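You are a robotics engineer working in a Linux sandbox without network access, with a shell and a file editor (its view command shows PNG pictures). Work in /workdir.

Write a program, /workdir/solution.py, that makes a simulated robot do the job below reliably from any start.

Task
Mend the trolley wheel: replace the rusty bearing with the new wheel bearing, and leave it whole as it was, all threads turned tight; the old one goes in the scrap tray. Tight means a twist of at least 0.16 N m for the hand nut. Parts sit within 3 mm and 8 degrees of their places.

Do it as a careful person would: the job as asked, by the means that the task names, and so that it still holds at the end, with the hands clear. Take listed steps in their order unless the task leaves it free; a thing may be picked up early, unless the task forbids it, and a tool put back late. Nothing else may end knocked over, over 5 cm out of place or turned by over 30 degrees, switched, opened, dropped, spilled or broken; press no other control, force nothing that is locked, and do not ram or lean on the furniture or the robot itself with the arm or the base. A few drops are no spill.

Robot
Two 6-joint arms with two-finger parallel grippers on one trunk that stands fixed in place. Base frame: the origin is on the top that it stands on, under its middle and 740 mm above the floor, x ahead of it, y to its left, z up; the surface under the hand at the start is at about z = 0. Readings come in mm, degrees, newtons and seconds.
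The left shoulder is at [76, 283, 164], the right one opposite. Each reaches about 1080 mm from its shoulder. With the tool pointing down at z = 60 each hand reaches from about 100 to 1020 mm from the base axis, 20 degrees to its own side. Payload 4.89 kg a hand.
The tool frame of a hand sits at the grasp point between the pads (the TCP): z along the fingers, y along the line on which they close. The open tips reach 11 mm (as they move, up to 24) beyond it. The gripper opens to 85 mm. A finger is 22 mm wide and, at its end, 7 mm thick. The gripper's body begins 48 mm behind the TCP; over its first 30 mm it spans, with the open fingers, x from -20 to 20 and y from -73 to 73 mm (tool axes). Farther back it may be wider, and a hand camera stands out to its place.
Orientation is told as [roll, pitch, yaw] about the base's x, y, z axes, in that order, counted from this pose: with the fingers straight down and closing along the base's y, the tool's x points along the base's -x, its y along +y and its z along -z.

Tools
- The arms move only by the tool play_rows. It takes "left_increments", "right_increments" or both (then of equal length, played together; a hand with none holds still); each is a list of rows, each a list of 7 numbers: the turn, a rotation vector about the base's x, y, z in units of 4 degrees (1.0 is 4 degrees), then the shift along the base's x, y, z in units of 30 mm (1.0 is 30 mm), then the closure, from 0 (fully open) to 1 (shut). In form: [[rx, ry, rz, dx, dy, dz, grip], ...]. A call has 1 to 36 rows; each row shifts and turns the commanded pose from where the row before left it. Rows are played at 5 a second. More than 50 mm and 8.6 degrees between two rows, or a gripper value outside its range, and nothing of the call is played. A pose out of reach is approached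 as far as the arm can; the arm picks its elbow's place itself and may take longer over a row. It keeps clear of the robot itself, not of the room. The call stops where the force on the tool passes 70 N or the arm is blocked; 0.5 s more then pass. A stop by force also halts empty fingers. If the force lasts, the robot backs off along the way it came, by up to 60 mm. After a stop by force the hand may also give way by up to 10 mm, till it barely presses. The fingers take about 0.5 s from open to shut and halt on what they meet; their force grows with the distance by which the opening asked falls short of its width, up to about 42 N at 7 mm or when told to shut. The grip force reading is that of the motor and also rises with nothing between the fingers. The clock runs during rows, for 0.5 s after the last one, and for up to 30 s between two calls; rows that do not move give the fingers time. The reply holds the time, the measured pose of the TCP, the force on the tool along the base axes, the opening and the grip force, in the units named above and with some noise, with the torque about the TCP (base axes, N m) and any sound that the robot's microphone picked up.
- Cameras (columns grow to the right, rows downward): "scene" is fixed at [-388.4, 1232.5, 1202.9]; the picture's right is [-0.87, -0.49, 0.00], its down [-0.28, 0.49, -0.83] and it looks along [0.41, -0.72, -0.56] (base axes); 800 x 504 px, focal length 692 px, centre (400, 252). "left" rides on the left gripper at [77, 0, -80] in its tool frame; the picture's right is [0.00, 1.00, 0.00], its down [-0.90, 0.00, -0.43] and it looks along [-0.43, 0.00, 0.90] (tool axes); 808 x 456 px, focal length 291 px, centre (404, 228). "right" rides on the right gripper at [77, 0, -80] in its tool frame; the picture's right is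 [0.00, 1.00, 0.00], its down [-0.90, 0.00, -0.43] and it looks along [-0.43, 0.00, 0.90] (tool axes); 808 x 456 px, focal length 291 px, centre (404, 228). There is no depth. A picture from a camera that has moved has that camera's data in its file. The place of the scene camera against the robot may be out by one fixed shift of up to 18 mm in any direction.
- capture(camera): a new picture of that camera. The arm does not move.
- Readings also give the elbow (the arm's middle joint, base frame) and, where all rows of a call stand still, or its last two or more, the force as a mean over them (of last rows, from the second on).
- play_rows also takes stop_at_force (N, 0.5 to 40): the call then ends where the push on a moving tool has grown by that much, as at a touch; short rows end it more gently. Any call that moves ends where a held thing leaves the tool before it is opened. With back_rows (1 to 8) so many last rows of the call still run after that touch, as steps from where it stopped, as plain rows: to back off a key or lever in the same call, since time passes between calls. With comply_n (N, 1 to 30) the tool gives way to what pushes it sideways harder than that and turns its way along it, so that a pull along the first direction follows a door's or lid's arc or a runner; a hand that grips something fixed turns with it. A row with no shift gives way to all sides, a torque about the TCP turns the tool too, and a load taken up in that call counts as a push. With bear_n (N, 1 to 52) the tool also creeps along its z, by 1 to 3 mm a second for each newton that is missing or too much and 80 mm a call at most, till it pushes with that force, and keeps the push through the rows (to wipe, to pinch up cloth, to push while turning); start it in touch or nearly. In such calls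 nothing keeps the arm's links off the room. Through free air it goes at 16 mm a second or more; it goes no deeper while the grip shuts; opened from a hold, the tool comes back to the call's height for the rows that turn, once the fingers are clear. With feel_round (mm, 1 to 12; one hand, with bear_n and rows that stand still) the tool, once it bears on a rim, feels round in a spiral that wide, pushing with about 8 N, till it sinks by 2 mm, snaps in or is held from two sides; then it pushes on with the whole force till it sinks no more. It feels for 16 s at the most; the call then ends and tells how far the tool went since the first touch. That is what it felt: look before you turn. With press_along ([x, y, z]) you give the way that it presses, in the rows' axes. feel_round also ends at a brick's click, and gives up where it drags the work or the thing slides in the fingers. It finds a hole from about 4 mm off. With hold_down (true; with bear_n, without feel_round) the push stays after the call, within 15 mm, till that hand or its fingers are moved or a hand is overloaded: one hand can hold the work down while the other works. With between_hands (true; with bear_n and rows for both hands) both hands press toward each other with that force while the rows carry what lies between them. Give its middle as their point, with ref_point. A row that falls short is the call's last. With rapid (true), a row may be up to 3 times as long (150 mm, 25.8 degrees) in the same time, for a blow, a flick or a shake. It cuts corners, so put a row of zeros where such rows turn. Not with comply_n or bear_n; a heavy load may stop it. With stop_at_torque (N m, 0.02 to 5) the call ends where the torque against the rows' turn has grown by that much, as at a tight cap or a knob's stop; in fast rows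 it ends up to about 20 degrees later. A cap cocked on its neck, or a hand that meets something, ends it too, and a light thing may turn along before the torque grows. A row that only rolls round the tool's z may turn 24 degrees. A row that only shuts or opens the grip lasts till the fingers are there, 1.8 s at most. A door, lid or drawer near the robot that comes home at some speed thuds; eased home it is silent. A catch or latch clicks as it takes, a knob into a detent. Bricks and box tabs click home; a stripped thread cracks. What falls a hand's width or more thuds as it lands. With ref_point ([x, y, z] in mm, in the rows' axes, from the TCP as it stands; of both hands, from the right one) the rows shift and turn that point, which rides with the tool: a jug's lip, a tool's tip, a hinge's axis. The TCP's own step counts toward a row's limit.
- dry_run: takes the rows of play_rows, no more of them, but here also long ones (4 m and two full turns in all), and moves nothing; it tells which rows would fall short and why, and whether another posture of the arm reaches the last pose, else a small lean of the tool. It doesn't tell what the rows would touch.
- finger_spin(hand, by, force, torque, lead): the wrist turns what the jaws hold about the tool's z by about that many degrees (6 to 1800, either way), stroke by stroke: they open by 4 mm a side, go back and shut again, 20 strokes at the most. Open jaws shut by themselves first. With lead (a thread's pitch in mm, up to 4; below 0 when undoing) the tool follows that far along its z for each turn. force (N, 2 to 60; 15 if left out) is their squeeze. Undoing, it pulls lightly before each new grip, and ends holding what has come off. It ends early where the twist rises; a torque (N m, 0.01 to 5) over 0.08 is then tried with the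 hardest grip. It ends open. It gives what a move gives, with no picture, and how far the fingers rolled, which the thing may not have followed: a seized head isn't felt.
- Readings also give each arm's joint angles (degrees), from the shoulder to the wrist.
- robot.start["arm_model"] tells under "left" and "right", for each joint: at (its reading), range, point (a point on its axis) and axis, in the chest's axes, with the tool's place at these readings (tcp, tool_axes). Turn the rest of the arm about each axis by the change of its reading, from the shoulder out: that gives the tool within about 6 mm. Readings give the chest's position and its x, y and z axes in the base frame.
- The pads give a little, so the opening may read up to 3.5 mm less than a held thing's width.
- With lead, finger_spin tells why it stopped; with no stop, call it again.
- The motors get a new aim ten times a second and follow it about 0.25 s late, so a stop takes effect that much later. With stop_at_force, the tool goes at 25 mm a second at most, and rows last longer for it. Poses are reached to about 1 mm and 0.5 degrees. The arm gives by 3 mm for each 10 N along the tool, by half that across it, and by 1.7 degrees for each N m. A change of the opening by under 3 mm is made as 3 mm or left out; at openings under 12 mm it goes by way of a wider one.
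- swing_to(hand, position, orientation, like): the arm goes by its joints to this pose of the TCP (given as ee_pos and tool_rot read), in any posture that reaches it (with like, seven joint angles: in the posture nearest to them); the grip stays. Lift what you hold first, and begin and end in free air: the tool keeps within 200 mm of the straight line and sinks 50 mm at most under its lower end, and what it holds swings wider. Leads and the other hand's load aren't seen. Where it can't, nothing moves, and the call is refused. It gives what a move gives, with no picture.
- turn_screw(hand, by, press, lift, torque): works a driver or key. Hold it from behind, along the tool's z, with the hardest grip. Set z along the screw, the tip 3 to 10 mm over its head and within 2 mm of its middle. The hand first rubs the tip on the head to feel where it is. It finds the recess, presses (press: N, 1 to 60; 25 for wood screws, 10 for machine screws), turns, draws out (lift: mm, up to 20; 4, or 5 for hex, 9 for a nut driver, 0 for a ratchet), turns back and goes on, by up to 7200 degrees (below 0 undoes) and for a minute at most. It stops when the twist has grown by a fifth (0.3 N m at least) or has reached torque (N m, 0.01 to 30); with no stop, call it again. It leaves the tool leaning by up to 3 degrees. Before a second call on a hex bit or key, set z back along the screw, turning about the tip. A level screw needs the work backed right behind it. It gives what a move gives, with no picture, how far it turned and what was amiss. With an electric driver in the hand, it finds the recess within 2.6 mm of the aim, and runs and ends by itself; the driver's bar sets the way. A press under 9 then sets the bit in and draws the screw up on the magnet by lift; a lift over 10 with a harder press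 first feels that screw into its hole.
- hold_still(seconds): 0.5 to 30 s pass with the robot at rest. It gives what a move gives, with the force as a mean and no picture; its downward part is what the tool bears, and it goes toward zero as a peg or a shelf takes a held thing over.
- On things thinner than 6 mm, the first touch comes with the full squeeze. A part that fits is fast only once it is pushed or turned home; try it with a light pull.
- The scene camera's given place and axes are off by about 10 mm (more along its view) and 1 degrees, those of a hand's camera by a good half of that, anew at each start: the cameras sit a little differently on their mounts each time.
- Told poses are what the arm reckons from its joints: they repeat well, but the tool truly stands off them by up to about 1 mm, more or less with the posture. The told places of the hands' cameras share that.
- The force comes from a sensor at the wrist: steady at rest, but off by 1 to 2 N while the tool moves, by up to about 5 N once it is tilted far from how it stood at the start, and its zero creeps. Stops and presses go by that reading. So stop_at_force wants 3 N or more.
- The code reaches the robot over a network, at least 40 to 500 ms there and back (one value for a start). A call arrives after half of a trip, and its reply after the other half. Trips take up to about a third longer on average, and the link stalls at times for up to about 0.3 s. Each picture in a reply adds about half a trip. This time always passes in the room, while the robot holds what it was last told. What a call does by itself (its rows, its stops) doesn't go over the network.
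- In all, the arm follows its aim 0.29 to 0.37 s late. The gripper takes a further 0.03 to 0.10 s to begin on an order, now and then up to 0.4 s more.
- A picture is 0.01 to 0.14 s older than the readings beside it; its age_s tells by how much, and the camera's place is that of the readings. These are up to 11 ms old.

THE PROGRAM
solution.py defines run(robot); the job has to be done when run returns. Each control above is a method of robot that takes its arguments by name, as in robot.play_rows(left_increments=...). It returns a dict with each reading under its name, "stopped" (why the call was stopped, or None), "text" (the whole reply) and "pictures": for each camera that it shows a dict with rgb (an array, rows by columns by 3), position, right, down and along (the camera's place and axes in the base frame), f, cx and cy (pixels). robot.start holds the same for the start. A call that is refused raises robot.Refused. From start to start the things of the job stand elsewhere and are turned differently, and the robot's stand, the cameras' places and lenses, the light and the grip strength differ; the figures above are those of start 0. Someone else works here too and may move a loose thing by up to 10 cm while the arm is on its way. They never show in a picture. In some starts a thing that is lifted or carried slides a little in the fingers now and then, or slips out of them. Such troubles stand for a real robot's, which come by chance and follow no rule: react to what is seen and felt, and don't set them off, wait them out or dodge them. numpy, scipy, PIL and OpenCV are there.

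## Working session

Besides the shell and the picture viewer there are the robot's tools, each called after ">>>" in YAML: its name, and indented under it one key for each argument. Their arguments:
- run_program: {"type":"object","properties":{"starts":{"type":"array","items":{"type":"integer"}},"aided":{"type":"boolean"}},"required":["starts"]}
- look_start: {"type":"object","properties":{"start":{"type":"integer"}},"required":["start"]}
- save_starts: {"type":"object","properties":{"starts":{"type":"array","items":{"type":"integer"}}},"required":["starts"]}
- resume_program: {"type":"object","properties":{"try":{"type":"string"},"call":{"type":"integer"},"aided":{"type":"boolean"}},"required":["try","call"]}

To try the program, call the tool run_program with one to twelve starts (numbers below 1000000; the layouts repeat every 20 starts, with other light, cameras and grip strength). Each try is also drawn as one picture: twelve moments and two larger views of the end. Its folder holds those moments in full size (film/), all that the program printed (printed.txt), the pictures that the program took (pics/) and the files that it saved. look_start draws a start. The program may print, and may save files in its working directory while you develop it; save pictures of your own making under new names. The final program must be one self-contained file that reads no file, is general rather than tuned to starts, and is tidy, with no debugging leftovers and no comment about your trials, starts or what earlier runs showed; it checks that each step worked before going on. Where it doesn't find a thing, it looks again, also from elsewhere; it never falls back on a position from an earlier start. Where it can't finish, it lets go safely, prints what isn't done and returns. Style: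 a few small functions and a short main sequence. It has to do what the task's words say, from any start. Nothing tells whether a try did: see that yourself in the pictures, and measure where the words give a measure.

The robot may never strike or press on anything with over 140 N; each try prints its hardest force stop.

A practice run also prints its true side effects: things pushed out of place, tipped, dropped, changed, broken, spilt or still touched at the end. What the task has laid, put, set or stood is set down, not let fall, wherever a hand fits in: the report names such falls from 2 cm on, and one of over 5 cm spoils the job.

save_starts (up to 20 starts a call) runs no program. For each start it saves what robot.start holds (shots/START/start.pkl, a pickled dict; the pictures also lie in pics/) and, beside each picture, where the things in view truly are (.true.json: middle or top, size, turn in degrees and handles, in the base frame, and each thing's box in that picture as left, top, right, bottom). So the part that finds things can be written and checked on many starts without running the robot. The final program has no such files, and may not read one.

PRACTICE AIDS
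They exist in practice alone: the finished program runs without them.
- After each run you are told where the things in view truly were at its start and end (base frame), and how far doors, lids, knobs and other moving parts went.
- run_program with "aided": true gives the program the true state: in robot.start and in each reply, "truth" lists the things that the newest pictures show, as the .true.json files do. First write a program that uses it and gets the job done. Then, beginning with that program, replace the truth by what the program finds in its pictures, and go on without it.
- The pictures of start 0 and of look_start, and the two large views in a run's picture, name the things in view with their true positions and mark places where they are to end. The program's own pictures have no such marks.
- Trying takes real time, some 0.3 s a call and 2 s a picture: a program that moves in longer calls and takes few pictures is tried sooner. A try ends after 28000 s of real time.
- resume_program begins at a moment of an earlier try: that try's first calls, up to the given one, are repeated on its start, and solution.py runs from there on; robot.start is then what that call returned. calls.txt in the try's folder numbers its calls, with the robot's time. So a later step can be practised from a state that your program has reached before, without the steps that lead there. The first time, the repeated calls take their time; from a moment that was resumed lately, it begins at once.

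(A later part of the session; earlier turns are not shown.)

```bash
cd /workdir; cat src/1_head.py src/2_vision.py
```

```text
"""Mend the trolley wheel: strip the axle, scrap the rusty bearing, build up again with the new one.

The right arm does the work and sees with its own camera. Lengths are in mm, angles in degrees.
A pose is (x, y, z, pitch, yaw): of the TCP for the hand, of the middle for a part.
"""
from contextlib import suppress
from dataclasses import dataclass
from itertools import islice

import cv2
import numpy as np
from scipy.ndimage import maximum_filter1d
from scipy.optimize import least_squares
from scipy.spatial.transform import Rotation

AXLE_TOP = 157
THREAD_PITCH = 1.75
THREAD_LENGTH = 11  # how far the nut travels from the thread's start to its seat
TRAY_SIZE = (130, 100, 30)
TRAY_FLOOR = 4
LEAFLET_SIZE = (193, 420, 265)
LEAFLET_SLOPE = 2.0
PLATE_TOP = 6
BRACKET = [(41, 75, 0, 0, PLATE_TOP), (13, 24, 0, -79, 17), (13, 24, 0, 79, 17), (3, 75, 39, 0, 32)]  # box and top
RIM_TOP = 87  # of the wheel on the axle
LEAN = -33  # the hand's pitch at which the palm passes beside the axle
PITCHES = (0, LEAN, 20, -20, 40, -40, 57, 65)  # at which the hand can work at the table
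YAWS = range(-165, 226, 15)
HOVER = 65  # the last stretch down is made slowly, by feel
SPARE = 14  # of the open fingers over a part's width
SEEN, FAINT = 0.38, 0.26  # the least match that counts as seeing a part: anywhere, and where it is expected
STROKE = 166  # the wrist joint turns the nut from this far on one side to as far on the other
TIGHT = 0.24  # N m, well above the least twist that counts
UP = np.array([0, 0, 1.0, 0, 0])


class Trouble(Exception):
    """A step did not work."""


# Geometry

def spin(section, count=24, phase=0.0):
    """The (radius, height) vectors of a section, each turned to so many angles round the z axis."""
    radius, height = np.reshape(section, (-1, 2)).T[..., None]
    angle = 2 * np.pi * (np.arange(count) + phase) / count
    return np.stack([radius * np.cos(angle), radius * np.sin(angle), height + 0 * angle], -1).reshape(-1, 3)


def lattice(*axes):
    """Every combination of the values given for each axis, one to a row."""
    return np.stack(np.meshgrid(*axes, indexing='ij'), -1).reshape(-1, len(axes)).astype(float)


def around(centre, reach, step):
    offsets = np.arange(-reach, reach + step / 2, step)
    return lattice(offsets, offsets) + centre[:2]


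def apart(a, b):
    """The distance between places as seen from above."""
    return np.linalg.norm(np.asarray(a)[..., :2] - np.asarray(b)[..., :2], axis=-1)


def unit(vectors):
    return vectors / np.maximum(np.linalg.norm(vectors, axis=-1, keepdims=True), 1e-9)


def placed(points, places):
    """The points of a level model at each place (x, y) or (x, y, yaw)."""
    yaw = np.radians(places[:, 2:3]) if places.shape[1] > 2 else np.zeros((len(places), 1))
    x, y, z = points.T
    return np.stack([places[:, :1] + x * np.cos(yaw) - y * np.sin(yaw),
                     places[:, 1:2] + x * np.sin(yaw) + y * np.cos(yaw), z + 0 * yaw], -1)


def local(points, place):
    """The x and y of points in the axes of a thing at (x, y, yaw)."""
    x, y, yaw = points[..., 0] - place[0], points[..., 1] - place[1], np.radians(place[2])
    return x * np.cos(yaw) + y * np.sin(yaw), y * np.cos(yaw) - x * np.sin(yaw)


def tilted(poses):
    """A part's axes in the base frame."""
    return Rotation.from_euler('yz', poses[..., 3:], degrees=True)


def attitude(pitch, yaw, roll=0):
    """The tool's axes in the base frame."""
    return Rotation.from_euler('xyz', [roll, pitch, yaw], degrees=True) * Rotation.from_rotvec([0, np.pi, 0])


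def wrist_at(pose):
    return pose[:3] - attitude(*pose[3:]).apply([0, 0, 242])


def fingertip(width):
    """How far the fingertips reach beyond the TCP at this opening."""
    return np.sqrt(57.5 ** 2 - (width / 2 - 5.5) ** 2) - 33


def finger_reach(width, pitch):
    """How far the lowest corner of a finger is below the TCP."""
    return fingertip(width) * np.cos(np.radians(pitch)) + 11 * abs(np.sin(np.radians(pitch)))


def finger_points(width, side):
    """Points on one finger and its linkage, in the tool frame."""
    tip, inner = fingertip(width), width / 2
    sections = [(tip, 11, inner, inner + 7), (tip - 18, 11, inner, inner + 10),
                (tip - 36, 13, inner, inner + 16), (tip - 50, 19, inner, inner + 32), (-48, 20, 0, 73)]
    return np.vstack([lattice([-x, 0, x], side * np.linspace(near, far, 3), [z]) for z, x, near, far in sections])


# The parts

@dataclass
class Grip:
    """How the hand holds a part: its pitch against the part's, and the part's middle in the tool frame."""
    part: 'Part'
    width: float
    pitch: float
    offset: np.ndarray

    def hand_at(self, pose):
        pitch = pose[3] + self.pitch
        return np.r_[pose[:3] - attitude(pitch, pose[4]).apply(self.offset), pitch, pose[4]]

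    def part_at(self, pose):
        return np.r_[pose[:3] + attitude(*pose[3:]).apply(self.offset), pose[3] - self.pitch, pose[4]]

    def righting(self):
        """The hand's pitches, first those at which letting go does most to right the part."""
        return sorted(PITCHES, key=lambda pitch: self.part.awry(pitch - self.pitch))


class Part:
    """A round part, the way up that it goes on the axle.

    profile: (radius, height, colour from there on) from the bore on top round to the bore underneath.
    seat: the height of its underside on the axle. rests: the pitches at which it can lie still.
    width, hold, pitch, ahead: the grip that takes it along the axle; the fingertips are hold above
    its underside, with its axis ahead of their middle.
    upturned: the weight of a match upside down; over 1 where that side has the faint lines.
    """

    def __init__(self, name, profile, seat, rests, width, hold, pitch=0, ahead=0, upturned=0.9):
        self.name, self.rests, self.upturned = name, rests, upturned
        self.radius, self.height = np.max([corner[:2] for corner in profile], 0)
        self.section = np.array([corner[:2] for corner in profile]) - [0, self.height / 2]
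        self.seat = seat + self.height / 2
        self.reversible = 180 not in rests
        rise = attitude(pitch, 0).inv().apply([0, 0, self.height / 2 - hold])
        self.grip = Grip(self, width, pitch, rise + [ahead, 0, fingertip(width)])
        self.model([corner[2] for corner in profile[:-1]])

    def model(self, colours):
        """Sample the faces, and the lines between them with the normals on their two sides."""
        runs = np.diff(self.section, axis=0)
        normals = unit(runs[:, ::-1] * [-1, 1])
        counts = np.ceil(np.linalg.norm(runs, axis=1) / 6).astype(int)
        band = np.repeat(np.arange(len(runs)), counts)
        middles = self.section[band] + runs[band] * np.concatenate([(np.arange(n) + 0.5) / n for n in counts])[:, None]
        self.faces, self.normals = spin(middles, 12), spin(normals[band], 12)
        self.colours = np.repeat(np.array(colours)[band], 12)
        before, after = np.r_[0, :len(runs)], np.r_[:len(runs), len(runs) - 1]
        convex = (runs[before] * normals[after]).sum(1) >= 0
        before, after = before[convex], after[convex]
        crease = ((normals[before] * normals[after]).sum(1) < 0.5) | (before == after)
        crease |= np.array(colours)[before] != np.array(colours)[after]
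        self.lines = np.vstack([spin(self.section[convex]), spin(middles)])
        self.tangents = np.vstack([spin([(1, 0)] * len(before), phase=6), spin(runs[band])])
        self.sides = [np.vstack([spin(normals[side]), spin(normals[band], phase=phase)])
                      for side, phase in ((before, -0.5), (after, 0.5))]
        self.creases = np.repeat(np.r_[crease, np.zeros(len(band), bool)], 24)

    def depth(self, pitch):
        """How far the part reaches below its middle at this pitch."""
        return (self.section @ [abs(np.sin(np.radians(pitch))), -np.cos(np.radians(pitch))]).max()

    def lean(self, pitch):
        """By how much this pitch is off the part's right way up."""
        off = abs((pitch + 180) % 360 - 180)
        return min(off, 180 - off) if self.reversible else off

    def awry(self, pitch):
        """How bad it is to let go at this pitch: the part falls upright, or stays on its side, or tumbles."""
        lean = self.lean(pitch)
        if lean < np.degrees(np.arctan2(2 * self.radius, self.height)) - 3:
            return lean
        return 90 + min(rest / 2 + 5 * abs(lean - rest) for rest in self.rests)

    def points(self, pose):
        return tilted(pose).apply(spin(self.section, 12)) + pose[:3]

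    def loose_grip(self, pitch, hand_pitch):
        """A grip round the part's widest, as deep as what it lies on allows."""
        width = 2 * self.radius
        below = finger_reach(width, hand_pitch) - (fingertip(width) - 9) * np.cos(np.radians(hand_pitch))
        drop = attitude(hand_pitch, 0).inv().apply([0, 0, min(0, self.depth(pitch) - 1.5 - below)])
        return Grip(self, width, hand_pitch - pitch, drop + [0, 0, fingertip(width) - 9])


def sleeve(radius, height, colour):
    return [(6.7, height, colour), (radius, height, colour), (radius, 0, colour), (6.7, 0, '')]


def bearing(metal, seal):
    return [(6.3, 19, metal), (8.5, 19, seal), (12, 19, metal), (14.4, 19, metal), (14.4, 8, metal), (19, 8, metal),
            (19, 0, metal), (14, 0, seal), (9, 0, metal), (6.3, 0, '')]


def upended(profile):
    top = max(height for _, height, _ in profile)
    return [(radius, top - height, profile[i - 1][2]) for i, (radius, height, _) in enumerate(profile)][::-1]


TYRE = [(14.7, 54, 'dark'), (22, 54, 'dark'), (22, 42, 'dark'), (49.7, 42, 'grey'), (57, 41, 'grey'),
        (61.5, 35, 'grey'), (62.5, 27, 'grey')]
DOME = [(0.1, 20.4, 'red'), (6, 20, 'red'), (10.5, 18, 'red'), (13, 15.3, 'red'), (13.8, 12.5, 'red'),
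        (13.8, 0, 'red'), (6.2, 0, '')]
DISC = [(6.7, 11, 'yellow'), (15.5, 11, 'yellow'), (15.5, 6, 'yellow'), (28, 6, 'yellow'), (28, 0, 'yellow'),
        (6.7, 0, '')]
KNOB = [(6.4, 15, 'steel'), (19.7, 15, 'steel'), (19.7, 3, 'steel'), (11, 3, 'steel'), (11, 0, 'steel'), (6.4, 0, '')]
CAP = Part('hub cap', DOME, 145.5, (0, 90, 180), 28, 3, upturned=1.15)
NUT = Part('hand nut', KNOB, 128, (0, 90, 180), 39.5, 2.5, upturned=1.08)
COLLAR = Part('axle collar', sleeve(13, 9, 'grey'), 118, (0, 90), 26, 2)
GUARD = Part('thread guard', DISC, 107, (0, 180), 56, 1.5)
TOP_BEARING = Part('upper bearing', upended(bearing('steel', 'blue')), 88, (0, 80, 180), 38, 13)
WHEEL = Part('wheel', TYRE[:-1] + upended(TYRE), 45, (0,), 44, 46.5)
SPACER = Part('spacer', sleeve(11, 32, 'yellow'), 56, (0, 90), 22, 16, LEAN, 4)
NEW_BEARING = Part('new bearing', bearing('steel', 'blue'), 37, (0, 100, 180), 29, 12, LEAN, 7)
OLD_BEARING = Part('rusty bearing', bearing('rust', 'plain'), 37, (0, 100, 180), 29, 12, LEAN, 7)
STACK = [OLD_BEARING, SPACER, WHEEL, TOP_BEARING, GUARD, COLLAR, NUT, CAP]


# Seeing

CELLS = lattice(np.arange(-60, 760, 4), np.arange(-600, 480, 4))


class View:
    """One picture of the hand's camera.

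    mount is the camera's shift and turn on its holder; screens are the points of solids that block its sight.
    """

    def __init__(self, picture, screens, mount):
        self.picture, self.mount = picture, mount
        rgb = cv2.GaussianBlur(picture['rgb'].astype(np.float32), (0, 0), 0.8)
        red, yellow = np.moveaxis(-np.diff(np.log(rgb + 8)), -1, 0)
        green, warm, light = 0.4 * yellow - 0.6 * red, red + yellow, rgb.mean(-1)
        sample = (green > 0.08) & (abs(warm - 0.13) < 0.25) & (light > 45)
        tint, level = (np.median(warm[sample]), np.median(light[sample])) if sample.any() else (0.13, 100)
        masks = {'table': (green > 0.075) & (abs(warm - tint) < 0.17) & (light > 0.3 * level),
                 'red': (red > 0.55) & (yellow < 0.38 * red),
                 'rust': (red > 0.22) & (yellow > 0.38 * red) & (yellow < 1.6 * red),
                 'yellow': (yellow > 0.55) & (yellow > 1.6 * red),
                 'blue': warm - tint < -0.2,
                 'dark': light < 0.45 * level}
        masks['thing'] = ~masks['table']
        masks['not red'] = ~masks['red']
        masks['plain'] = np.float16(0.4) * ~(masks['red'] | masks['yellow'])
        masks['grey'] = masks['steel'] = masks['thing'] & ~masks['dark'] & (abs(warm - tint) < 0.3)
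        self.level = level
        self.layers = {**masks, 'tone': np.log(rgb + 0.3 * level).astype(np.float16)}
        self.hidden = np.any([self.cover(points) for points in screens], 0)
        self.hidden[[0, -1]] = self.hidden[:, [0, -1]] = True

    def camera(self):
        """Its place and its axes."""
        axes = np.array([self.picture[name] for name in ('right', 'down', 'along')]).T
        turn = Rotation.from_rotvec(self.mount[3:], degrees=True).as_matrix()
        return self.picture['position'] + axes @ self.mount[:3], axes @ turn

    def pixels(self, points):
        eye, axes = self.camera()
        ray = (points - eye) @ axes
        return ray[..., :2] / np.maximum(ray[..., 2:], 1) * self.picture['f'] + [self.picture['cx'], self.picture['cy']]

    def cover(self, points):
        """The mask of the convex hull of points."""
        mask = np.zeros(self.picture['rgb'].shape[:2], np.uint8)
        cv2.fillConvexPoly(mask, cv2.convexHull(self.pixels(points).round().astype(np.int32)), 1)
        return mask > 0

    def read(self, layer, points):
        """The layer's value at each point: 1 or 0 for a colour, and NaN where the point is out of sight."""
        u, v = np.moveaxis(self.pixels(points).round().astype(int), -1, 0)
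        where = v.clip(0, self.hidden.shape[0] - 1), u.clip(0, self.hidden.shape[1] - 1)
        values = self.layers[layer][where].astype(np.float32)
        values[self.hidden[where]] = np.nan
        return values


def best_place(views, probes, places):
    """The place that best shows the colours which the (points, colour) probes call for, and how well it does."""
    score = np.ones(len(places))
    for batch in np.array_split(np.arange(len(places)), 8):
        for points, name in probes:
            seen = np.hstack([view.read(name, placed(points, places[batch])) for view in views])
            score[batch] *= np.nansum(seen, 1) / np.maximum(np.isfinite(seen).sum(1), 0.7 * len(points))
    near = np.linalg.norm(places - places[score.argmax()], axis=1) < 10
    return places[near & (score >= 0.95 * score.max())].mean(0), score.max()


def share(which, values, count, weights=1.0):
    """For each of count poses the mean of its values; less where most of them are out of sight."""
    total, seen, whole = (np.bincount(which, weights * each, count)
                          for each in (np.nan_to_num(values), values >= 0, np.ones(len(which))))
    return total / np.maximum(seen, 0.7 * whole + 1e-6)


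def face_match(view, part, poses, blur):
    """The share of the faces toward the camera that have their colour. Steel mirrors the table unless it faces up."""
    turns = tilted(poses)
    which, face = np.nonzero(unit(turns.inv().apply(view.camera()[0] - poses[:, :3])) @ part.normals.T > 0.3)
    axes, colours, values = turns.as_matrix()[which], part.colours[face], np.zeros(len(face))
    points = poses[which, :3] + np.einsum('nij,nj->ni', axes, part.faces[face])
    colours = np.where((colours == 'steel') & ((axes[:, 2] * part.normals[face]).sum(1) < 0.4), 'plain', colours)
    for name in {'plain', *part.colours}:
        values[colours == name] = view.read(name, points[colours == name])
    return share(which, values, len(poses), np.where(colours == 'plain', 0.2, 1))


def halo_match(view, part, poses, blur):
    """How well the part's colour ends where the part does."""
    eye, axes = view.camera()
    sight = unit(poses[:, :3] - eye)
    across = unit(np.cross(sight, axes[:, 1]))
    ring = spin((np.hypot(part.radius, part.height / 2) + blur + 1, 0), 16)
    points = poses[:, None, :3] + ring @ np.stack([across, np.cross(sight, across), sight], 1)
    return 1 - 0.7 * np.nansum(view.read(part.colours[0], points), 1) / len(ring)


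def line_match(view, part, poses, blur):
    """The contrast across the part's outline and creases."""
    turns = tilted(poses)
    eyes = turns.inv().apply(view.camera()[0] - poses[:, :3])
    one, other = (eyes @ normals.T > (normals * part.lines).sum(1) for normals in part.sides)
    which, line = np.nonzero((one != other) | one & part.creases)
    sight = eyes[which] - part.lines[line]
    across = unit(np.cross(part.tangents[line], sight)) * np.linalg.norm(sight, axis=1)[:, None] / view.picture['f']
    tones = [view.read('tone', poses[which, :3] + np.einsum('nij,nj->ni', turns.as_matrix()[which], points))
             for points in (part.lines[line] - blur * across, part.lines[line] + blur * across)]
    step = ((tones[0] - tones[1]) ** 2).sum(1) ** 0.75
    return share(which, step / (step + 0.1), len(poses))


def match(view, part, poses, blur):
    """From 0 to 1, how well the view shows the part in each pose, give or take blur pixels."""
    probe = part.radius * np.vstack([spin([(0.55, 0), (0.85, 0)], 4), UP[:3]])
    coloured = np.nansum(view.read(part.colours[0], poses[:, None, :3] + probe), 1) > 0
    usual = (poses[:, 3] == 0) & ((poses[:, 2] == part.seat) | (poses[:, 2] < part.height / 2 + 5))
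    score = coloured * np.select([usual, poses[:, 3] == 180], [1, part.upturned], 0.9)
    for test, count in ((halo_match, len(poses)), (face_match, 3000), (line_match, 600)):
        score[np.argsort(-score)[count:]] = 0
        if score.any():
            score[score > 0] *= test(view, part, poses[score > 0], blur)
    return score


def agreed(views, part, poses, blur, witnesses):
    """The match of each pose in those few of the views that show it best."""
    return np.sort([match(view, part, poses, blur) for view in views], 0)[-witnesses:].mean(0)


def sighting(views, part, poses, witnesses=1):
    """Where near the given poses the views show the part best, and how well they do."""
    if not views or not len(poses):
        return np.zeros(5), 0
    score, best, batches = np.zeros(len(poses)), [], len(poses) // 20000 + 1
    for first in range(batches):
        score[first::batches] = agreed(views, part, poses[first::batches], 3, witnesses)
    while len(best) < 10 and score.max() > 0:
        best.append(poses[score.argmax()])
        score[np.linalg.norm((poses - best[-1]) * [1, 1, 3, 1, 0.15], axis=1) < 10] = 0
    best, dice = np.array(best or poses[:1]), np.random.default_rng(0)
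    for scale, blur in ((2, 3), (1.4, 2.5), (1, 2), (0.6, 1.5), (0.3, 1.2), (0.15, 1.2)):
        trials = best[:, None] + dice.normal(size=(len(best), 60, 5)) * scale * [1, 1, 0, 0, 5]
        trials[:, 0] = best
        score = agreed(views, part, trials.reshape(-1, 5), blur, witnesses).reshape(len(best), -1)
        best = trials[np.arange(len(best)), score.argmax(1)]
    return best[score.max(1).argmax()], score.max()


def resting(part, floors, pitches):
    """The poses in which the part lies at these pitches on each of the (x, y, z) floors."""
    ways = [(0, 0, part.depth(pitch), pitch, yaw) for pitch in pitches
            for yaw in (range(0, 180 if part.reversible else 360, 30) if pitch % 180 else [0])]
    return (np.pad(floors, ((0, 0), (0, 2)))[:, None] + ways).reshape(-1, 5)


def bare_table(views):
    """For each of the cells, how far the views show bare table all round it."""
    bare = np.zeros(len(CELLS), bool)
    for view in views:
        bare |= view.read('table', np.pad(CELLS, ((0, 0), (0, 1)))) == 1
    bare = cv2.medianBlur(bare.reshape(len(set(CELLS[:, 0])), -1).astype(np.uint8), 3)
    return 4 * cv2.distanceTransform(np.pad(bare, 1), cv2.DIST_L2, 5)[1:-1, 1:-1].ravel()


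def find_axle(views):
    probes = [(spin((9, 160)), 'red'), (spin((25, 113)), 'yellow'), (spin((44, 82)), 'dark'), (spin((55, 86)), 'grey')]
    places = lattice(np.arange(100, 520, 3), np.arange(-300, 300, 3))
    return max((best_place([view], probes, places) for view in views), key=lambda found: found[1])


def find_bracket(views, axle):
    """The (x, y, yaw) of the bracket under the axle, from its two clamps."""
    probes = [(lattice([-6, 6], [-95, -85, 85, 95], [12]), 'thing'), (lattice([-30, 30], [-88, 88], [0]), 'table')]
    return best_place(views, probes, lattice(axle[:1], axle[1:], np.arange(-90, 90, 3)))[0]


def find_tray(views, places):
    """The tray's (x, y, yaw) among rough places, and how well it fits."""
    def rim(grow):
        x, y, z = TRAY_SIZE[0] / 2 + grow, TRAY_SIZE[1] / 2 + grow, TRAY_SIZE[2]
        along = np.linspace(-0.85, 0.85, 6)
        return np.vstack([lattice(along * x, [-y, y], [z]), lattice([-x, x], along * y, [z])])

    xy, _ = best_place(views, [(spin((42, 30)), 'red'), (spin((92, 15)), 'not red')], places)
    places = lattice(*(value + np.arange(-24, 25, 3) for value in xy), np.arange(0, 180, 4))
    return best_place(views, [(rim(-5), 'red'), (rim(-15), 'red'), (rim(8), 'not red')], places)


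def find_leaflet(views, axle):
    """The (x, y, yaw) of the middle of the leaflet's front edge, and how well it fits."""
    half, across = LEAFLET_SIZE[1] / 2, np.linspace(-200, 200, 14)
    rise = lattice([10, 30, 50], [-1, 1], [0])
    rise[:, 2] = rise[:, 0] * LEAFLET_SLOPE
    probes = [(lattice([4], across, [4 * LEAFLET_SLOPE]), 'thing'), (lattice([-7], across, [0]), 'table'),
              (rise * [1, half - 10, 1], 'thing'), (lattice([-7, 5], [-half - 14, half + 14], [0]), 'table')]
    places = lattice(axle[0] + np.arange(60, 260, 5), axle[1] + np.arange(-240, 241, 10), np.arange(-18, 19, 2))
    return best_place(views, probes, places)


def reach_of_blob(view, name, points, directions):
    """How far the patch of colour that lies over the points reaches in each direction of the picture."""
    r, g, b = np.moveaxis(cv2.GaussianBlur(view.picture['rgb'].astype(np.float32), (0, 0), 0.8), -1, 0)
    strength = {'red': r - np.maximum(g, b), 'yellow': np.minimum(r, g) - b, 'dark': view.level - (r + g + b) / 3}[name]
    over = view.cover(points)
    if not over.any():
        raise Trouble('the wheel is out of sight')
    labels = cv2.connectedComponents((strength > np.percentile(strength[over], 75) / 2).astype(np.uint8))[1]
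    label = np.bincount(labels[over], minlength=2)[1:].argmax() + 1
    return (np.argwhere(labels == label)[:, ::-1] @ directions.T).max(0, initial=-1e4) + 0.3


def calibrate(views, mount, axle):
    """Fit the camera's mount, in place, to the outlines of rim, guard and cap. Gives the axle and the misfit."""
    dome = [(13.8 * np.cos(t), 158.5 + 8.2 * np.sin(t)) for t in np.radians([0, 20, 40, 60, 80])]
    solids = {'dark': spin((49.7, 86.8), 36), 'yellow': spin([(28.4, 107.8), (28.4, 113.3)], 36),
              'red': spin([(13.8, 145.9)] + dome, 36)}
    outlines = []
    for view in views:
        foot, top = view.pixels(np.array([[*axle, 88], [*axle, 166]]))
        for name, points in solids.items():
            directions = spin((1, 0), 18)[:, :2]
            if name != 'red':
                directions = directions[directions @ (top - foot) < 0.1 * np.linalg.norm(top - foot)]
            outlines.append((view, points, directions, reach_of_blob(view, name, points + [*axle, 0], directions)))

    def misfit(x):
        mount[:] = x[:6]
        return np.concatenate([(view.pixels(points + [*x[6:], 0]) @ directions.T).max(0) - reach
                               for view, points, directions, reach in outlines] + [x[:3] / 5, x[3:6] * 2])

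    x = np.r_[mount, axle]
    for loss in ('soft_l1', 'cauchy'):
        x = least_squares(misfit, x, loss=loss, f_scale=0.7).x
    return x[6:], np.median(abs(misfit(x)))
```

```bash
cd /workdir; cat src/3_hand.py
```

```text
# Moving

def steps(route, stride=40):
    """The poses along a route, near enough to one another for rows."""
    poses = []
    for start, end in zip(route, route[1:]):
        count = max(np.linalg.norm((end - start)[:3]) / stride, np.linalg.norm((end - start)[3:]) / 7.5, 1)
        poses.extend(np.linspace(start, end, int(np.ceil(count)) + 1)[1:])
    return poses


class Hand:
    """The right hand and its camera."""

    def __init__(self, robot):
        self.robot = robot
        self.opening = self.wide = 85  # what the fingers are asked for now, and when they were last open
        self.grip = None
        self.told = ''  # the robot's replies since the fingers last shut
        self.mount = np.zeros(6)
        self.note(robot.start)
        self.lens = self.turn.inv().apply(robot.start['pictures']['right']['position'] - self.pose[:3])

    def note(self, reply):
        roll, pitch, yaw = reply['right_tool_rot']
        pan, self.wrist = reply['right_joint angles'][0], reply['right_joint angles'][6]
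        yaw += 360 * round((pan - self.wrist - yaw) / 360)
        self.pose = np.r_[reply['right_ee_pos'], pitch, yaw]
        self.turn = attitude(pitch, yaw, roll)
        self.width = reply['right_gripper_width']
        self.twist = abs(reply['right_torque'][2])
        self.told += reply['text']

    def holds(self):
        return self.grip is not None and self.width > self.opening + 3

    def increments(self, rows):
        return [[*map(float, np.divide(row, [4, 4, 4, 30, 30, 30])), 1 - self.opening / 85] for row in rows]

    def play(self, rows, **options):
        """Play rows of turn (degrees) and shift (mm). True if they were stopped short."""
        for first in range(0, len(rows), 36):
            try:
                reply = self.robot.play_rows(right_increments=self.increments(rows[first:first + 36]), **options)
            except self.robot.Refused as refusal:
                raise Trouble('the robot refused a move') from refusal
            self.note(reply)
            if self.grip and not self.holds():
                raise Trouble(f'the {self.grip.part.name} is not in the fingers')
            if reply['stopped']:
                return True
        return False

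    def rows(self, poses):
        turns = [self.turn] + [attitude(*pose[3:]) for pose in poses]
        shifts = np.diff([self.pose] + list(poses), axis=0)[:, :3]
        return [np.r_[(b * a.inv()).as_rotvec(degrees=True), shift] for a, b, shift in zip(turns, turns[1:], shifts)]

    def can_reach(self, route):
        """Whether the arm can follow the route and has some turn to spare at its end."""
        poses = steps([self.pose, *route])
        rows = self.rows(poses[::len(poses) // 32 + 1] + [poses[-1] + [0, 0, 0, 0, spare] for spare in (-6, 6)])
        try:
            return 'every row is in reach' in self.robot.dry_run(right_increments=self.increments(rows))['text']
        except self.robot.Refused:
            return False

    def feel_to(self, pose, force):
        """Go slowly toward a pose. True if a push of this force ended the move."""
        return self.play(self.rows(steps([self.pose, pose])), stop_at_force=force)

    def move(self, *route):
        stopped = self.play(self.rows(steps([self.pose, *route], 32)) + [np.zeros(6)] * 2)
        if stopped or np.linalg.norm(self.pose - route[-1]) > 6:
            raise Trouble('the hand was stopped on its way')

    def roll(self, degrees, rise=0.0, stride=23.5, **options):
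        count = int(abs(degrees) // stride) + 1
        return self.play([np.array([0, 0, degrees, 0, 0, rise]) / count] * count, **options)

    def open_to(self, width):
        self.opening = self.wide = width
        self.grip = None
        self.play([np.zeros(6)])

    def close(self, grip):
        self.opening = grip.width - 10
        self.play([np.zeros(6)])
        if not -4.5 < self.width - grip.width < 2.5:
            raise Trouble(f'the fingers did not get the {grip.part.name}')
        self.grip, self.told = grip, ''

    def let_go(self):
        self.open_to(self.wide)

    def look(self):
        picture = dict(self.robot.capture(camera='right')['pictures']['right'])
        picture['position'] = self.pose[:3] + self.turn.apply(self.lens)
        screens = [self.turn.apply(finger_points(self.width, side)) + self.pose[:3] for side in (-1, 1)]
        if self.grip:
            screens.append(self.grip.part.points(self.grip.part_at(self.pose)))
        return View(picture, screens, self.mount)


def arm_points(pose, width, shoulder):
    """Points of fingers, gripper, camera and wrist in the base frame, and the radius round each."""
    fingers = np.vstack([finger_points(width, side) for side in (-1, 1)])
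    body = np.vstack([lattice([-30, 0, 30], [-35, 0, 35], [-88, -120, -150]),
                      lattice([45, 65, 85], [-15, 15], [-80, -105]), lattice([-12, 12], [-63, -30, 0, 30, 63], [-62])])
    turn = attitude(*pose[3:])
    along, wrist = turn.apply([0, 0, 1]), wrist_at(pose)
    out = wrist[:2] - shoulder
    pan = np.arctan2(out[1], out[0]) - np.arcsin(min(1, 133 / np.linalg.norm(out)))
    across = np.array([-np.sin(pan), np.cos(pan), 0])
    inner = wrist - 100 * unit(np.cross(along, across))
    housings = [wrist + 60 * along, wrist, inner, inner - 65 * across, inner - 130 * across]
    return (np.vstack([turn.apply(np.vstack([fingers, body])) + pose[:3], housings]),
            np.repeat([0, 12, 50], [len(fingers), len(body), len(housings)]))


# The bench

def outside(points, place, half_x, half_y, middle_x=0, middle_y=0):
    """How far points are outside a box of a thing at (x, y, yaw), as seen from above."""
    x, y = local(points, place)
    return np.maximum(abs(x - middle_x) - half_x, abs(y - middle_y) - half_y)


class Bench:
    """What stands where."""

    def __init__(self, views, axle):
        self.axle = axle
        self.bracket = find_bracket(views, axle)
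        self.poses = {part: self.seated(part) for part in STACK}
        self.room = bare_table(views)
        self.far_edge = CELLS[self.room > 8, 0].max(initial=0) + 8
        self.side_edge = CELLS[self.room > 30, 1].min(initial=0) - 30
        self.tray, tray_fit = find_tray(views, CELLS[self.room == 0][::2])
        self.leaflet, leaflet_fit = find_leaflet(views, axle)
        if leaflet_fit < 0.3:
            self.leaflet[0] = self.far_edge
        if tray_fit < 0.5:
            raise Trouble('the scrap tray is not to be seen')

    def seated(self, part):
        return np.r_[self.axle, part.seat, 0, 0]

    def on_axle(self, pose):
        return apart(pose, self.axle) < 8

    def off_tray(self, points):
        return outside(points, self.tray, TRAY_SIZE[0] / 2, TRAY_SIZE[1] / 2)

    def off_leaflet(self, points):
        return outside(points, self.leaflet, LEAFLET_SIZE[0] / 2, LEAFLET_SIZE[1] / 2, LEAFLET_SIZE[0] / 2)

    def height(self, points, margin, but=None, axle=True):
        """The top of whatever is within margin of each point, leaving out one part and maybe all on the axle."""
        discs = [(self.axle, 28, 37), (self.axle, 7, AXLE_TOP)] * axle
        for part, pose in self.poses.items():
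            if part is not but and (axle or not self.on_axle(pose)):
                middles = tilted(pose).apply(part.section[:, 1:] * [0, 0, 1]) + pose[:3]
                discs += [(middle, radius, middle[2] + radius * abs(np.sin(np.radians(pose[3]))))
                          for middle, radius in zip(middles, part.section[:, 0])]
        slope = ((local(points, self.leaflet)[0] + margin + 5) * LEAFLET_SLOPE).clip(0, LEAFLET_SIZE[2])
        wall = self.off_tray(points) + 3
        return np.max([*(top * (apart(points, middle) < radius + margin) for middle, radius, top in discs),
                       *(top * (outside(points, self.bracket, *box) < margin) for *box, top in BRACKET),
                       np.where(abs(wall) < margin + 3, TRAY_SIZE[2], TRAY_FLOOR * (wall < 0)),
                       slope * (self.off_leaflet(points) < margin + 10),
                       700 * (points[:, 0] + margin > self.far_edge)], 0)

    def possible(self, part, spots):
        """The poses in which the part could be at these spots: on table, tray, bracket, wheel or axle."""
        free = (spots[:, 0] < self.far_edge) & (spots[:, 1] > self.side_edge)
        free &= (self.off_leaflet(spots) > 0) & (apart(spots, self.axle) > 25)
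        plate, *walls = (outside(spots, self.bracket, *box) for *box, _ in BRACKET)
        for other, pose in self.poses.items():
            if other is not part and not self.on_axle(pose):
                free &= apart(spots, pose) > other.radius
        floors = np.c_[spots, np.select([plate < 0, self.off_tray(spots) < 0], [PLATE_TOP, TRAY_FLOOR])]
        poses = [resting(part, floors[free & (np.min(walls, 0) > 0)], part.rests)]
        if part is not WHEEL and WHEEL in self.poses and self.on_axle(self.poses[WHEEL]):
            floors[:, 2] = RIM_TOP
            flat = [pitch for pitch in part.rests if pitch % 180 == 0]
            poses.append(resting(part, floors[free & (apart(spots, self.axle) < WHEEL.radius)], flat))
        if self.on_axle(spots).any():
            poses.append(self.seated(part) + np.arange(0, AXLE_TOP + part.height / 2 - part.seat, 2)[:, None] * UP)
        return np.vstack(poses)

    def note(self, part, pose):
        """Take down where a part was seen; on the axle its place is known better than it is seen."""
        if self.on_axle(pose):
            pose = self.seated(part) + (pose[2] - part.seat) * (pose[2] > part.seat + 5) * UP
        self.poses[part] = pose

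    def room_for(self, part):
        """For each of the cells, how much room the part would have round it there."""
        room = [self.room, apart(CELLS, self.axle) - 90, self.off_tray(CELLS), self.off_leaflet(CELLS) - 40,
                CELLS[:, 1] - self.side_edge - (0 if part is WHEEL else 40)]
        room += [apart(CELLS, pose) - other.radius - (25 if other.grip.pitch or part.grip.pitch else 0)
                 for other, pose in self.poses.items() if other is not part]
        return np.min(room, 0) - part.radius
```

```bash
cd /workdir; cat src/4_job.py
```

```text
# Handling

class Job:
    """The hand at the bench."""

    def __init__(self, robot):
        self.hand = Hand(robot)
        self.bench = None
        self.blocked = []  # poses of the hand that it did not get down to
        self.shoulders = np.array([robot.start['arm_model'][side]['point'][0][:2] for side in ('right', 'left')])

    def headroom(self, pose, width, margin, floor=0, **ignored):
        """How far the hand, and any load that isn't ignored, are above whatever is within margin of them."""
        points, radii = arm_points(pose, width, self.shoulders[0])
        if self.hand.grip and not ignored:
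            points = np.vstack([points, self.hand.grip.part.points(self.hand.grip.part_at(pose))])
            radii = np.pad(radii, (0, len(points) - len(radii)))
        ground = self.bench.height(points, radii + margin, **ignored) if self.bench else LEAFLET_SIZE[2]
        return (points[:, 2] - radii - np.maximum(ground, floor)).min()

    def hand_poses(self, grip, place, yaws=YAWS):
        """The poses in which the open hand is clear when it has the part in this place, the best first."""
        ranked = []
        for yaw in yaws:
            pose = grip.hand_at(np.r_[place[:4], yaw])
            floor = place[2] - grip.part.depth(place[3])
            pose[2] = max(pose[2], floor + 1.5 + finger_reach(grip.width, pose[3]))
            clear = sum(self.headroom(pose, grip.width + SPARE, margin, but=grip.part,
                                      axle=not self.bench.on_axle(place)) > 0 for margin in (2, 10, 22))
            if clear and apart(wrist_at(pose), self.shoulders[0]) > 250:
                failures = sum(apart(pose, bad) < 15 and abs((yaw - bad[4] + 90) % 180 - 90) < 40 for bad in self.blocked)
                ranked.append((abs(yaw - 90 * (pose[3] < 0)) - 100 * clear + 400 * failures, pose))
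        return [pose for _, pose in sorted(ranked, key=lambda entry: entry[0])]

    def route(self, goal, beyond):
        """The legs up, across and down to the goal, if the hand can get there and beyond. Loads are carried low."""
        hand, start = self.hand, self.hand.pose
        first, last = (np.r_[wrist_at(pose), 0, pose[4]] for pose in (start, goal))
        for via in ([], [first, np.r_[self.shoulders[0] + 300, 0, 0, (start[4] + goal[4]) / 2], last]):
            flat = np.array(steps([pose * (1 - UP) for pose in (start, start, *via, goal)], 30))
            height = maximum_filter1d([15 - self.headroom(pose, hand.width, 25, WHEEL.height) for pose in flat], 3)
            height = np.minimum(np.maximum.accumulate(height), np.maximum.accumulate(height[::-1])[::-1])
            if np.linalg.norm(flat - flat[0], axis=1).max() < 8:
                height[:] = max(start[2], goal[2])
            height = np.maximum(height, 0 if hand.grip else np.linspace(start[2], goal[2], len(flat)))
            across = flat + height[:, None] * UP
            if hand.can_reach([*across, goal, beyond]):
                return across[:1], across[1:], [goal]
        return None

    def go(self, goals, above=0):
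        """Bring the hand so far above the first of the goals that it can reach. Gives that goal, or None."""
        for goal in goals:
            route = self.route(goal + above * UP, goal)
            if route:
                for leg in route:
                    if np.linalg.norm(leg[-1] - self.hand.pose) > 1.5:
                        self.hand.move(*leg)
                return goal
        return None

    def views_from(self, choices):
        """A picture from each list of poses in which the hand can reach one."""
        return [self.hand.look() for poses in choices if self.go(poses) is not None]

    def survey(self, yaw=0):
        """Pictures of the whole table from high up."""
        stands = (380, -280, 0), (350, -280, 25), (300, 0, 25), (380, 120, 0)
        return self.views_from([np.array([x, y, 420, pitch, yaw])] for x, y, pitch in stands)

    def look_at(self, point, distance, yaws=(-45, 45, 135)):
        """Pictures of a point from several sides."""
        def poses(yaw):
            for pitch, extra, turn in lattice([0, -25, 25, 45], [0, 50, 100], [0, 30]):
                pose = np.r_[point[:3] - attitude(pitch, yaw + turn).apply([0, 0, distance + extra]), pitch, yaw + turn]
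                if self.headroom(pose, self.hand.width, 15) > 10:
                    yield pose
        return self.views_from(map(poses, yaws))

    def map_bench(self, yaw):
        """Find the axle, set the camera right by looking at the wheel from several sides, and map the table."""
        views = self.survey(yaw)
        axle, fit = find_axle(views)
        if fit < 0.35:
            raise Trouble('the wheel is not to be seen')
        self.bench = Bench(views, axle)
        close = self.views_from([np.r_[axle, 0, 0, 0] + offset] for offset in (
            (0, 0, 270, 0, 0), (0, 0, 200, 0, 0), (0, -90, 210, 0, 0), (0, -30, 210, LEAN, 75),
            (0, 0, 200, 0, 160), (0, 0, 270, 0, 160)))
        axle, misfit = calibrate(close, self.hand.mount, axle)
        if misfit > 1 or len(close) < 4:
            raise Trouble('the wheel does not look as it should')
        self.bench = Bench(views + close, axle)
        self.search(NEW_BEARING, views + close)

    def search(self, part, views):
        """Go through what looks like the part from afar till a closer look bears it out."""
        bench, found, best = self.bench, None, FAINT
        bench.poses.pop(part, None)
        right, left = apart(CELLS, self.shoulders[:, None])
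        covered = (bare_table(views) < 10) | (apart(CELLS, bench.axle) < WHEEL.radius)
        poses = bench.possible(part, CELLS[covered & (right > 200) & (left > 110)])
        for witnesses in (2, 2, 1, 1, 1, 1):
            guess, _ = sighting(views, part, poses, witnesses)
            pose, fit = sighting(self.look_at(guess, 100), part, bench.possible(part, around(guess, 30, 3)), 2)
            if fit > best:
                found, best = pose, fit
            if best > SEEN:
                break
            poses = poses[np.linalg.norm((poses - guess)[:, :3], axis=1) > 25]
        if found is None:
            raise Trouble(f'the {part.name} is not to be found')
        bench.note(part, found)

    def spot_tray(self):
        for survey in (False, True):
            views = self.survey() if survey else self.look_at(np.r_[self.bench.tray[:2], 0], 200, [0])
            if views:
                tray, fit = find_tray(views, around(self.bench.tray, 140, 8))
                if fit > 0.5:
                    self.bench.tray = tray
                    return
        raise Trouble('the scrap tray is not to be seen')

    def ways_to_grip(self, part):
        """(grip, part's pose, hand's poses): first as it goes on the axle, then those that can right it best."""
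        place = self.bench.poses[part]
        if part.lean(place[3]) == 0:
            yield part.grip, place, self.hand_poses(part.grip, place)
        if part is not WHEEL and not self.bench.on_axle(place):
            ways = [(part.loose_grip(side[3], pitch), side) for pitch in PITCHES
                    for side in [place, place * [1, 1, 1, -1, 1] + [0, 0, 0, 0, 180]][:2 if place[3] % 180 else 1]]
            for grip, side in sorted(ways, key=lambda way: part.awry(way[0].righting()[0] - way[0].pitch) // 15):
                yaws = side[4] % 360 + np.array([-360, 0]) if place[3] % 180 else YAWS
                yield grip, side, self.hand_poses(grip, side, yaws)

    def approach(self, part):
        """Bring the open hand over the part. Gives the grip, and the part's pose as that grip has it."""
        for grip, place, poses in self.ways_to_grip(part):
            pose = self.go(poses, HOVER)
            if pose is not None:
                self.hand.open_to(grip.width + SPARE)
                return grip, np.r_[place[:4], pose[4]]
        raise Trouble(f'the {part.name} is out of reach')

    def stays(self, part):
        """Whether one picture shows the part still as it was last seen. Takes down where it shows it."""
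        bench, before = self.bench, self.bench.poses[part]
        spots = around(before, 9 if bench.on_axle(before) else 120, 3)
        pose, fit = sighting([self.hand.look()], part, bench.possible(part, spots))
        if fit > FAINT:
            bench.note(part, pose)
        return fit > FAINT and np.linalg.norm((bench.poses[part] - before)[:4]) < 5

    def examine(self, part):
        """Find out from several sides where and how the part lies."""
        self.search(part, [self.hand.look()] + self.look_at(self.bench.poses[part], 150))

    def between_fingers(self, part):
        pose, fit = sighting([self.hand.look()], part, self.bench.poses[part][None])
        return fit > FAINT and apart(pose, self.bench.poses[part]) < 5

    def pick_up(self, part):
        """Grip the part where it is by now, and lift it. True if it is held just as it goes on the axle."""
        hand, bench = self.hand, self.bench
        for by_feel in (False, False, True):
            grip, place = self.approach(part)
            if by_feel or self.stays(part):
                pose = grip.hand_at(np.r_[bench.poses[part][:3], place[3:]])
                if hand.feel_to(pose, 4) and hand.pose[2] > pose[2] + 2.5:
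                    self.blocked.append(pose)
                    raise Trouble(f'something is in the way of the fingers at the {part.name}')
                if by_feel or bench.on_axle(place) or self.between_fingers(part):
                    break
                hand.move(hand.pose + HOVER * UP)
            self.examine(part)
        hand.close(grip)
        del bench.poses[part]
        self.lift()
        return grip is part.grip and place[2] < part.height / 2 + TRAY_FLOOR + 1

    def lift(self):
        """Raise the load gently; off the axle, if it is on it."""
        hand, part, rise = self.hand, self.hand.grip.part, 15
        place = hand.grip.part_at(hand.pose)
        if self.bench.on_axle(place):
            if part is NUT and place[2] < NUT.seat + THREAD_LENGTH + 5:
                self.unscrew()
            rise = max(AXLE_TOP + 15 + part.height / 2 - hand.grip.part_at(hand.pose)[2], 2)
        if hand.feel_to(hand.pose + rise * UP, 20 if part is CAP else 14):
            hand.let_go()
            raise Trouble(f'the {part.name} is stuck')

    def release(self, place):
        """Let go of the load in this place, draw the hand back, and see how the part has come to rest."""
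        hand, part = self.hand, self.hand.grip.part
        hand.let_go()
        self.bench.poses[part] = place
        hand.move(hand.pose + HOVER * UP)
        if not self.stays(part):
            self.examine(part)

    def set_down(self, spots_for, floor):
        """Stand the load on the first spot that will do, as near to its right way up as the grip allows."""
        hand, grip = self.hand, self.hand.grip
        for pitch in np.subtract(grip.righting(), grip.pitch):
            for spot in islice(spots_for(grip.part), 30):
                pose = self.go(self.hand_poses(grip, np.r_[spot, floor + grip.part.depth(pitch), pitch])[:5], HOVER)
                if pose is not None:
                    hand.feel_to(pose - 12 * UP, 3)
                    if hand.pose[2] < pose[2] + 10:
                        return self.release(grip.part_at(pose))
        raise Trouble(f'there is no room for the {grip.part.name}')

    def spots_for(self, part):
        """Spots in easy reach on the bare table, the roomiest and nearest first. The wheel's spot is kept free."""
        bench, (right, left) = self.bench, apart(CELLS, self.shoulders[:, None])
        ease = np.min([right - 280, 800 - right, left - 270, apart(CELLS, [0, 0]) - 130], 0)
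        room = np.minimum(bench.room_for(part), ease)
        if part is not WHEEL and bench.on_axle(bench.poses[WHEEL]):
            for spot in islice(self.spots_for(WHEEL), 1):
                room = np.minimum(room, apart(CELLS, spot) - WHEEL.radius - part.radius)
        score = np.minimum(room, 50) + 0.15 * np.minimum(ease, 100)
        score -= 0.04 * apart(CELLS, bench.axle) + 0.1 * local(CELLS, bench.leaflet)[0].clip(0)
        score[room < 10] = -np.inf
        while np.isfinite(score.max()):
            spot = CELLS[score.argmax()]
            score[apart(CELLS, spot) < 25] = -np.inf
            if self.hand_poses(part.grip, np.r_[spot, part.height / 2, 0]):
                yield spot

    def park(self):
        self.set_down(self.spots_for, 0)

    def regrip_nut(self, rise, wrist):
        """Open, turn the wrist joint back to this angle and grip the nut again, so high above its seat."""
        self.hand.open_to(NUT.grip.width + 12)
        self.hand.roll(self.hand.wrist - wrist)
        self.hand.move(NUT.grip.hand_at(np.r_[self.bench.axle, NUT.seat + rise, 0, self.hand.pose[4]]))
        self.hand.close(NUT.grip)

    def unscrew(self):
        """Turn the nut, stroke by stroke, till a light pull lifts it."""
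        start, lead = NUT.grip.part_at(self.hand.pose)[2] - NUT.seat, THREAD_PITCH * 2 * STROKE / 360
        for stroke in range(14):
            self.regrip_nut(min(start + stroke * lead, THREAD_LENGTH), STROKE)
            self.hand.roll(2 * STROKE, lead)
            if not self.hand.feel_to(self.hand.pose + 7 * UP, 4):
                return
        self.hand.let_go()
        raise Trouble('the hand nut does not come off')

    def tighten(self):
        """Run the nut down till the twist rises, then turn on in small steps till it is tight."""
        hand, left, small_steps = self.hand, THREAD_LENGTH, 0
        while hand.twist < TIGHT:
            if left < -10:
                raise Trouble('the hand nut does not get tight')
            if hand.wrist > STROKE - 10:
                self.regrip_nut(max(left, 0), -STROKE)
            before, small_steps = hand.wrist, small_steps - 1
            if small_steps > 0:
                hand.roll(-2.5)
            elif hand.roll(before - STROKE, THREAD_PITCH * (before - STROKE) / 360, 10, stop_at_torque=0.08):
                small_steps, hand.twist = 20, 0
            left -= THREAD_PITCH * (hand.wrist - before) / 360
        if left > 3:
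            raise Trouble('the hand nut binds before it is down')

    def put_on(self):
        """Lower the load down the axle to its seat, fasten it, let go and see that it sits."""
        hand, bench, part = self.hand, self.bench, self.hand.grip.part
        pose = self.go(self.hand_poses(part.grip, bench.seated(part)), AXLE_TOP + 15 + part.height / 2 - part.seat)
        if pose is None:
            raise Trouble('the axle is out of reach')
        home = pose[2] + THREAD_LENGTH * (part is NUT)
        for attempt in range(4):
            if attempt:
                hand.play([np.zeros(6)] * 5, bear_n=8, feel_round=4, press_along=[0, 0, -1])
            hand.feel_to(np.r_[hand.pose[:2], home - 9, pose[3:]], 16 if part is CAP else 6)
            if hand.pose[2] < home + 7 and (part is not CAP or 'snap' in hand.told):
                break
        else:
            raise Trouble(f'the {part.name} does not go home on the axle')
        if part is NUT:
            self.tighten()
        self.release(bench.seated(part))
        if (bench.poses[part] != bench.seated(part)).any():
            raise Trouble(f'the {part.name} does not sit in its place')

    def free_hand(self):
        """Put away what the hand still holds, or else open it and draw it back."""
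        if self.hand.holds():
            self.lift()
            self.park()
        else:
            self.hand.let_go()
            self.hand.feel_to(self.hand.pose + HOVER * UP, 10)

    def recover(self, part, attempt):
        """After a mishap, get the hand free and find out where the part is."""
        self.free_hand()
        views = self.look_at(self.hand.pose * (1 - UP), 260, [0])
        views += self.look_at(self.bench.seated(WHEEL), 200, [0, 120]) + self.survey(30 * (attempt % 3 - 1))
        self.spot_tray()
        self.search(part, views)


# The steps

def take_off(job, part):
    job.pick_up(part)
    job.park()


def scrap(job, part):
    job.pick_up(part)
    job.spot_tray()
    job.set_down(lambda _: [job.bench.tray[:2]], TRAY_FLOOR)
    job.spot_tray()
    if job.bench.off_tray(job.bench.poses[part]) > -10:
        raise Trouble(f'the {part.name} is not in the scrap tray')


def refit(job, part):
    for _ in range(5):
        if job.pick_up(part):
            return job.put_on()
        job.park()
    raise Trouble(f'the {part.name} cannot be gripped the right way up')


def persist(job, step, part, attempts=10):
    for attempt in range(attempts):
        try:
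            if attempt:
                job.recover(part, attempt)
            return step(job, part)
        except Trouble:
            if attempt == attempts - 1:
                raise


def get_ready(robot, job):
    """Move the left arm out of the way and map the bench, from other sides if need be."""
    shift = (np.array([160, 220, 710]) - robot.start['left_ee_pos']) / 30 / 14
    robot.play_rows(left_increments=[[0, 0, 0, *map(float, shift), 0]] * 14)
    for yaw in (0, 40):
        with suppress(Trouble):
            return job.map_bench(yaw)
    return job.map_bench(-40)


def withdraw(job):
    """Leave nothing in the fingers and take the hand well clear."""
    hand = job.hand
    with suppress(Trouble):
        job.free_hand()
    with suppress(Trouble):
        if hand.holds():
            hand.feel_to(hand.pose * (1 - UP), 3)
        hand.let_go()
        hand.feel_to(hand.pose + max(300 - hand.pose[2], 2) * UP, 10)


def run(robot):
    job = Job(robot)
    to_do = [(take_off, part) for part in STACK[:0:-1]] + [(scrap, OLD_BEARING)]
    to_do += [(refit, part) for part in [NEW_BEARING] + STACK[1:]]
    try:
        get_ready(robot, job)
        while to_do:
            persist(job, *to_do[0])
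            to_do.pop(0)
        print('The wheel is mended and the rusty bearing is in the scrap tray.')
    except Trouble as trouble:
        print(f'Stopped, as {trouble}. Not done:',
              ', '.join(f'{step.__name__.replace("_", " ")} the {part.name}' for step, part in to_do))
    withdraw(job)
```

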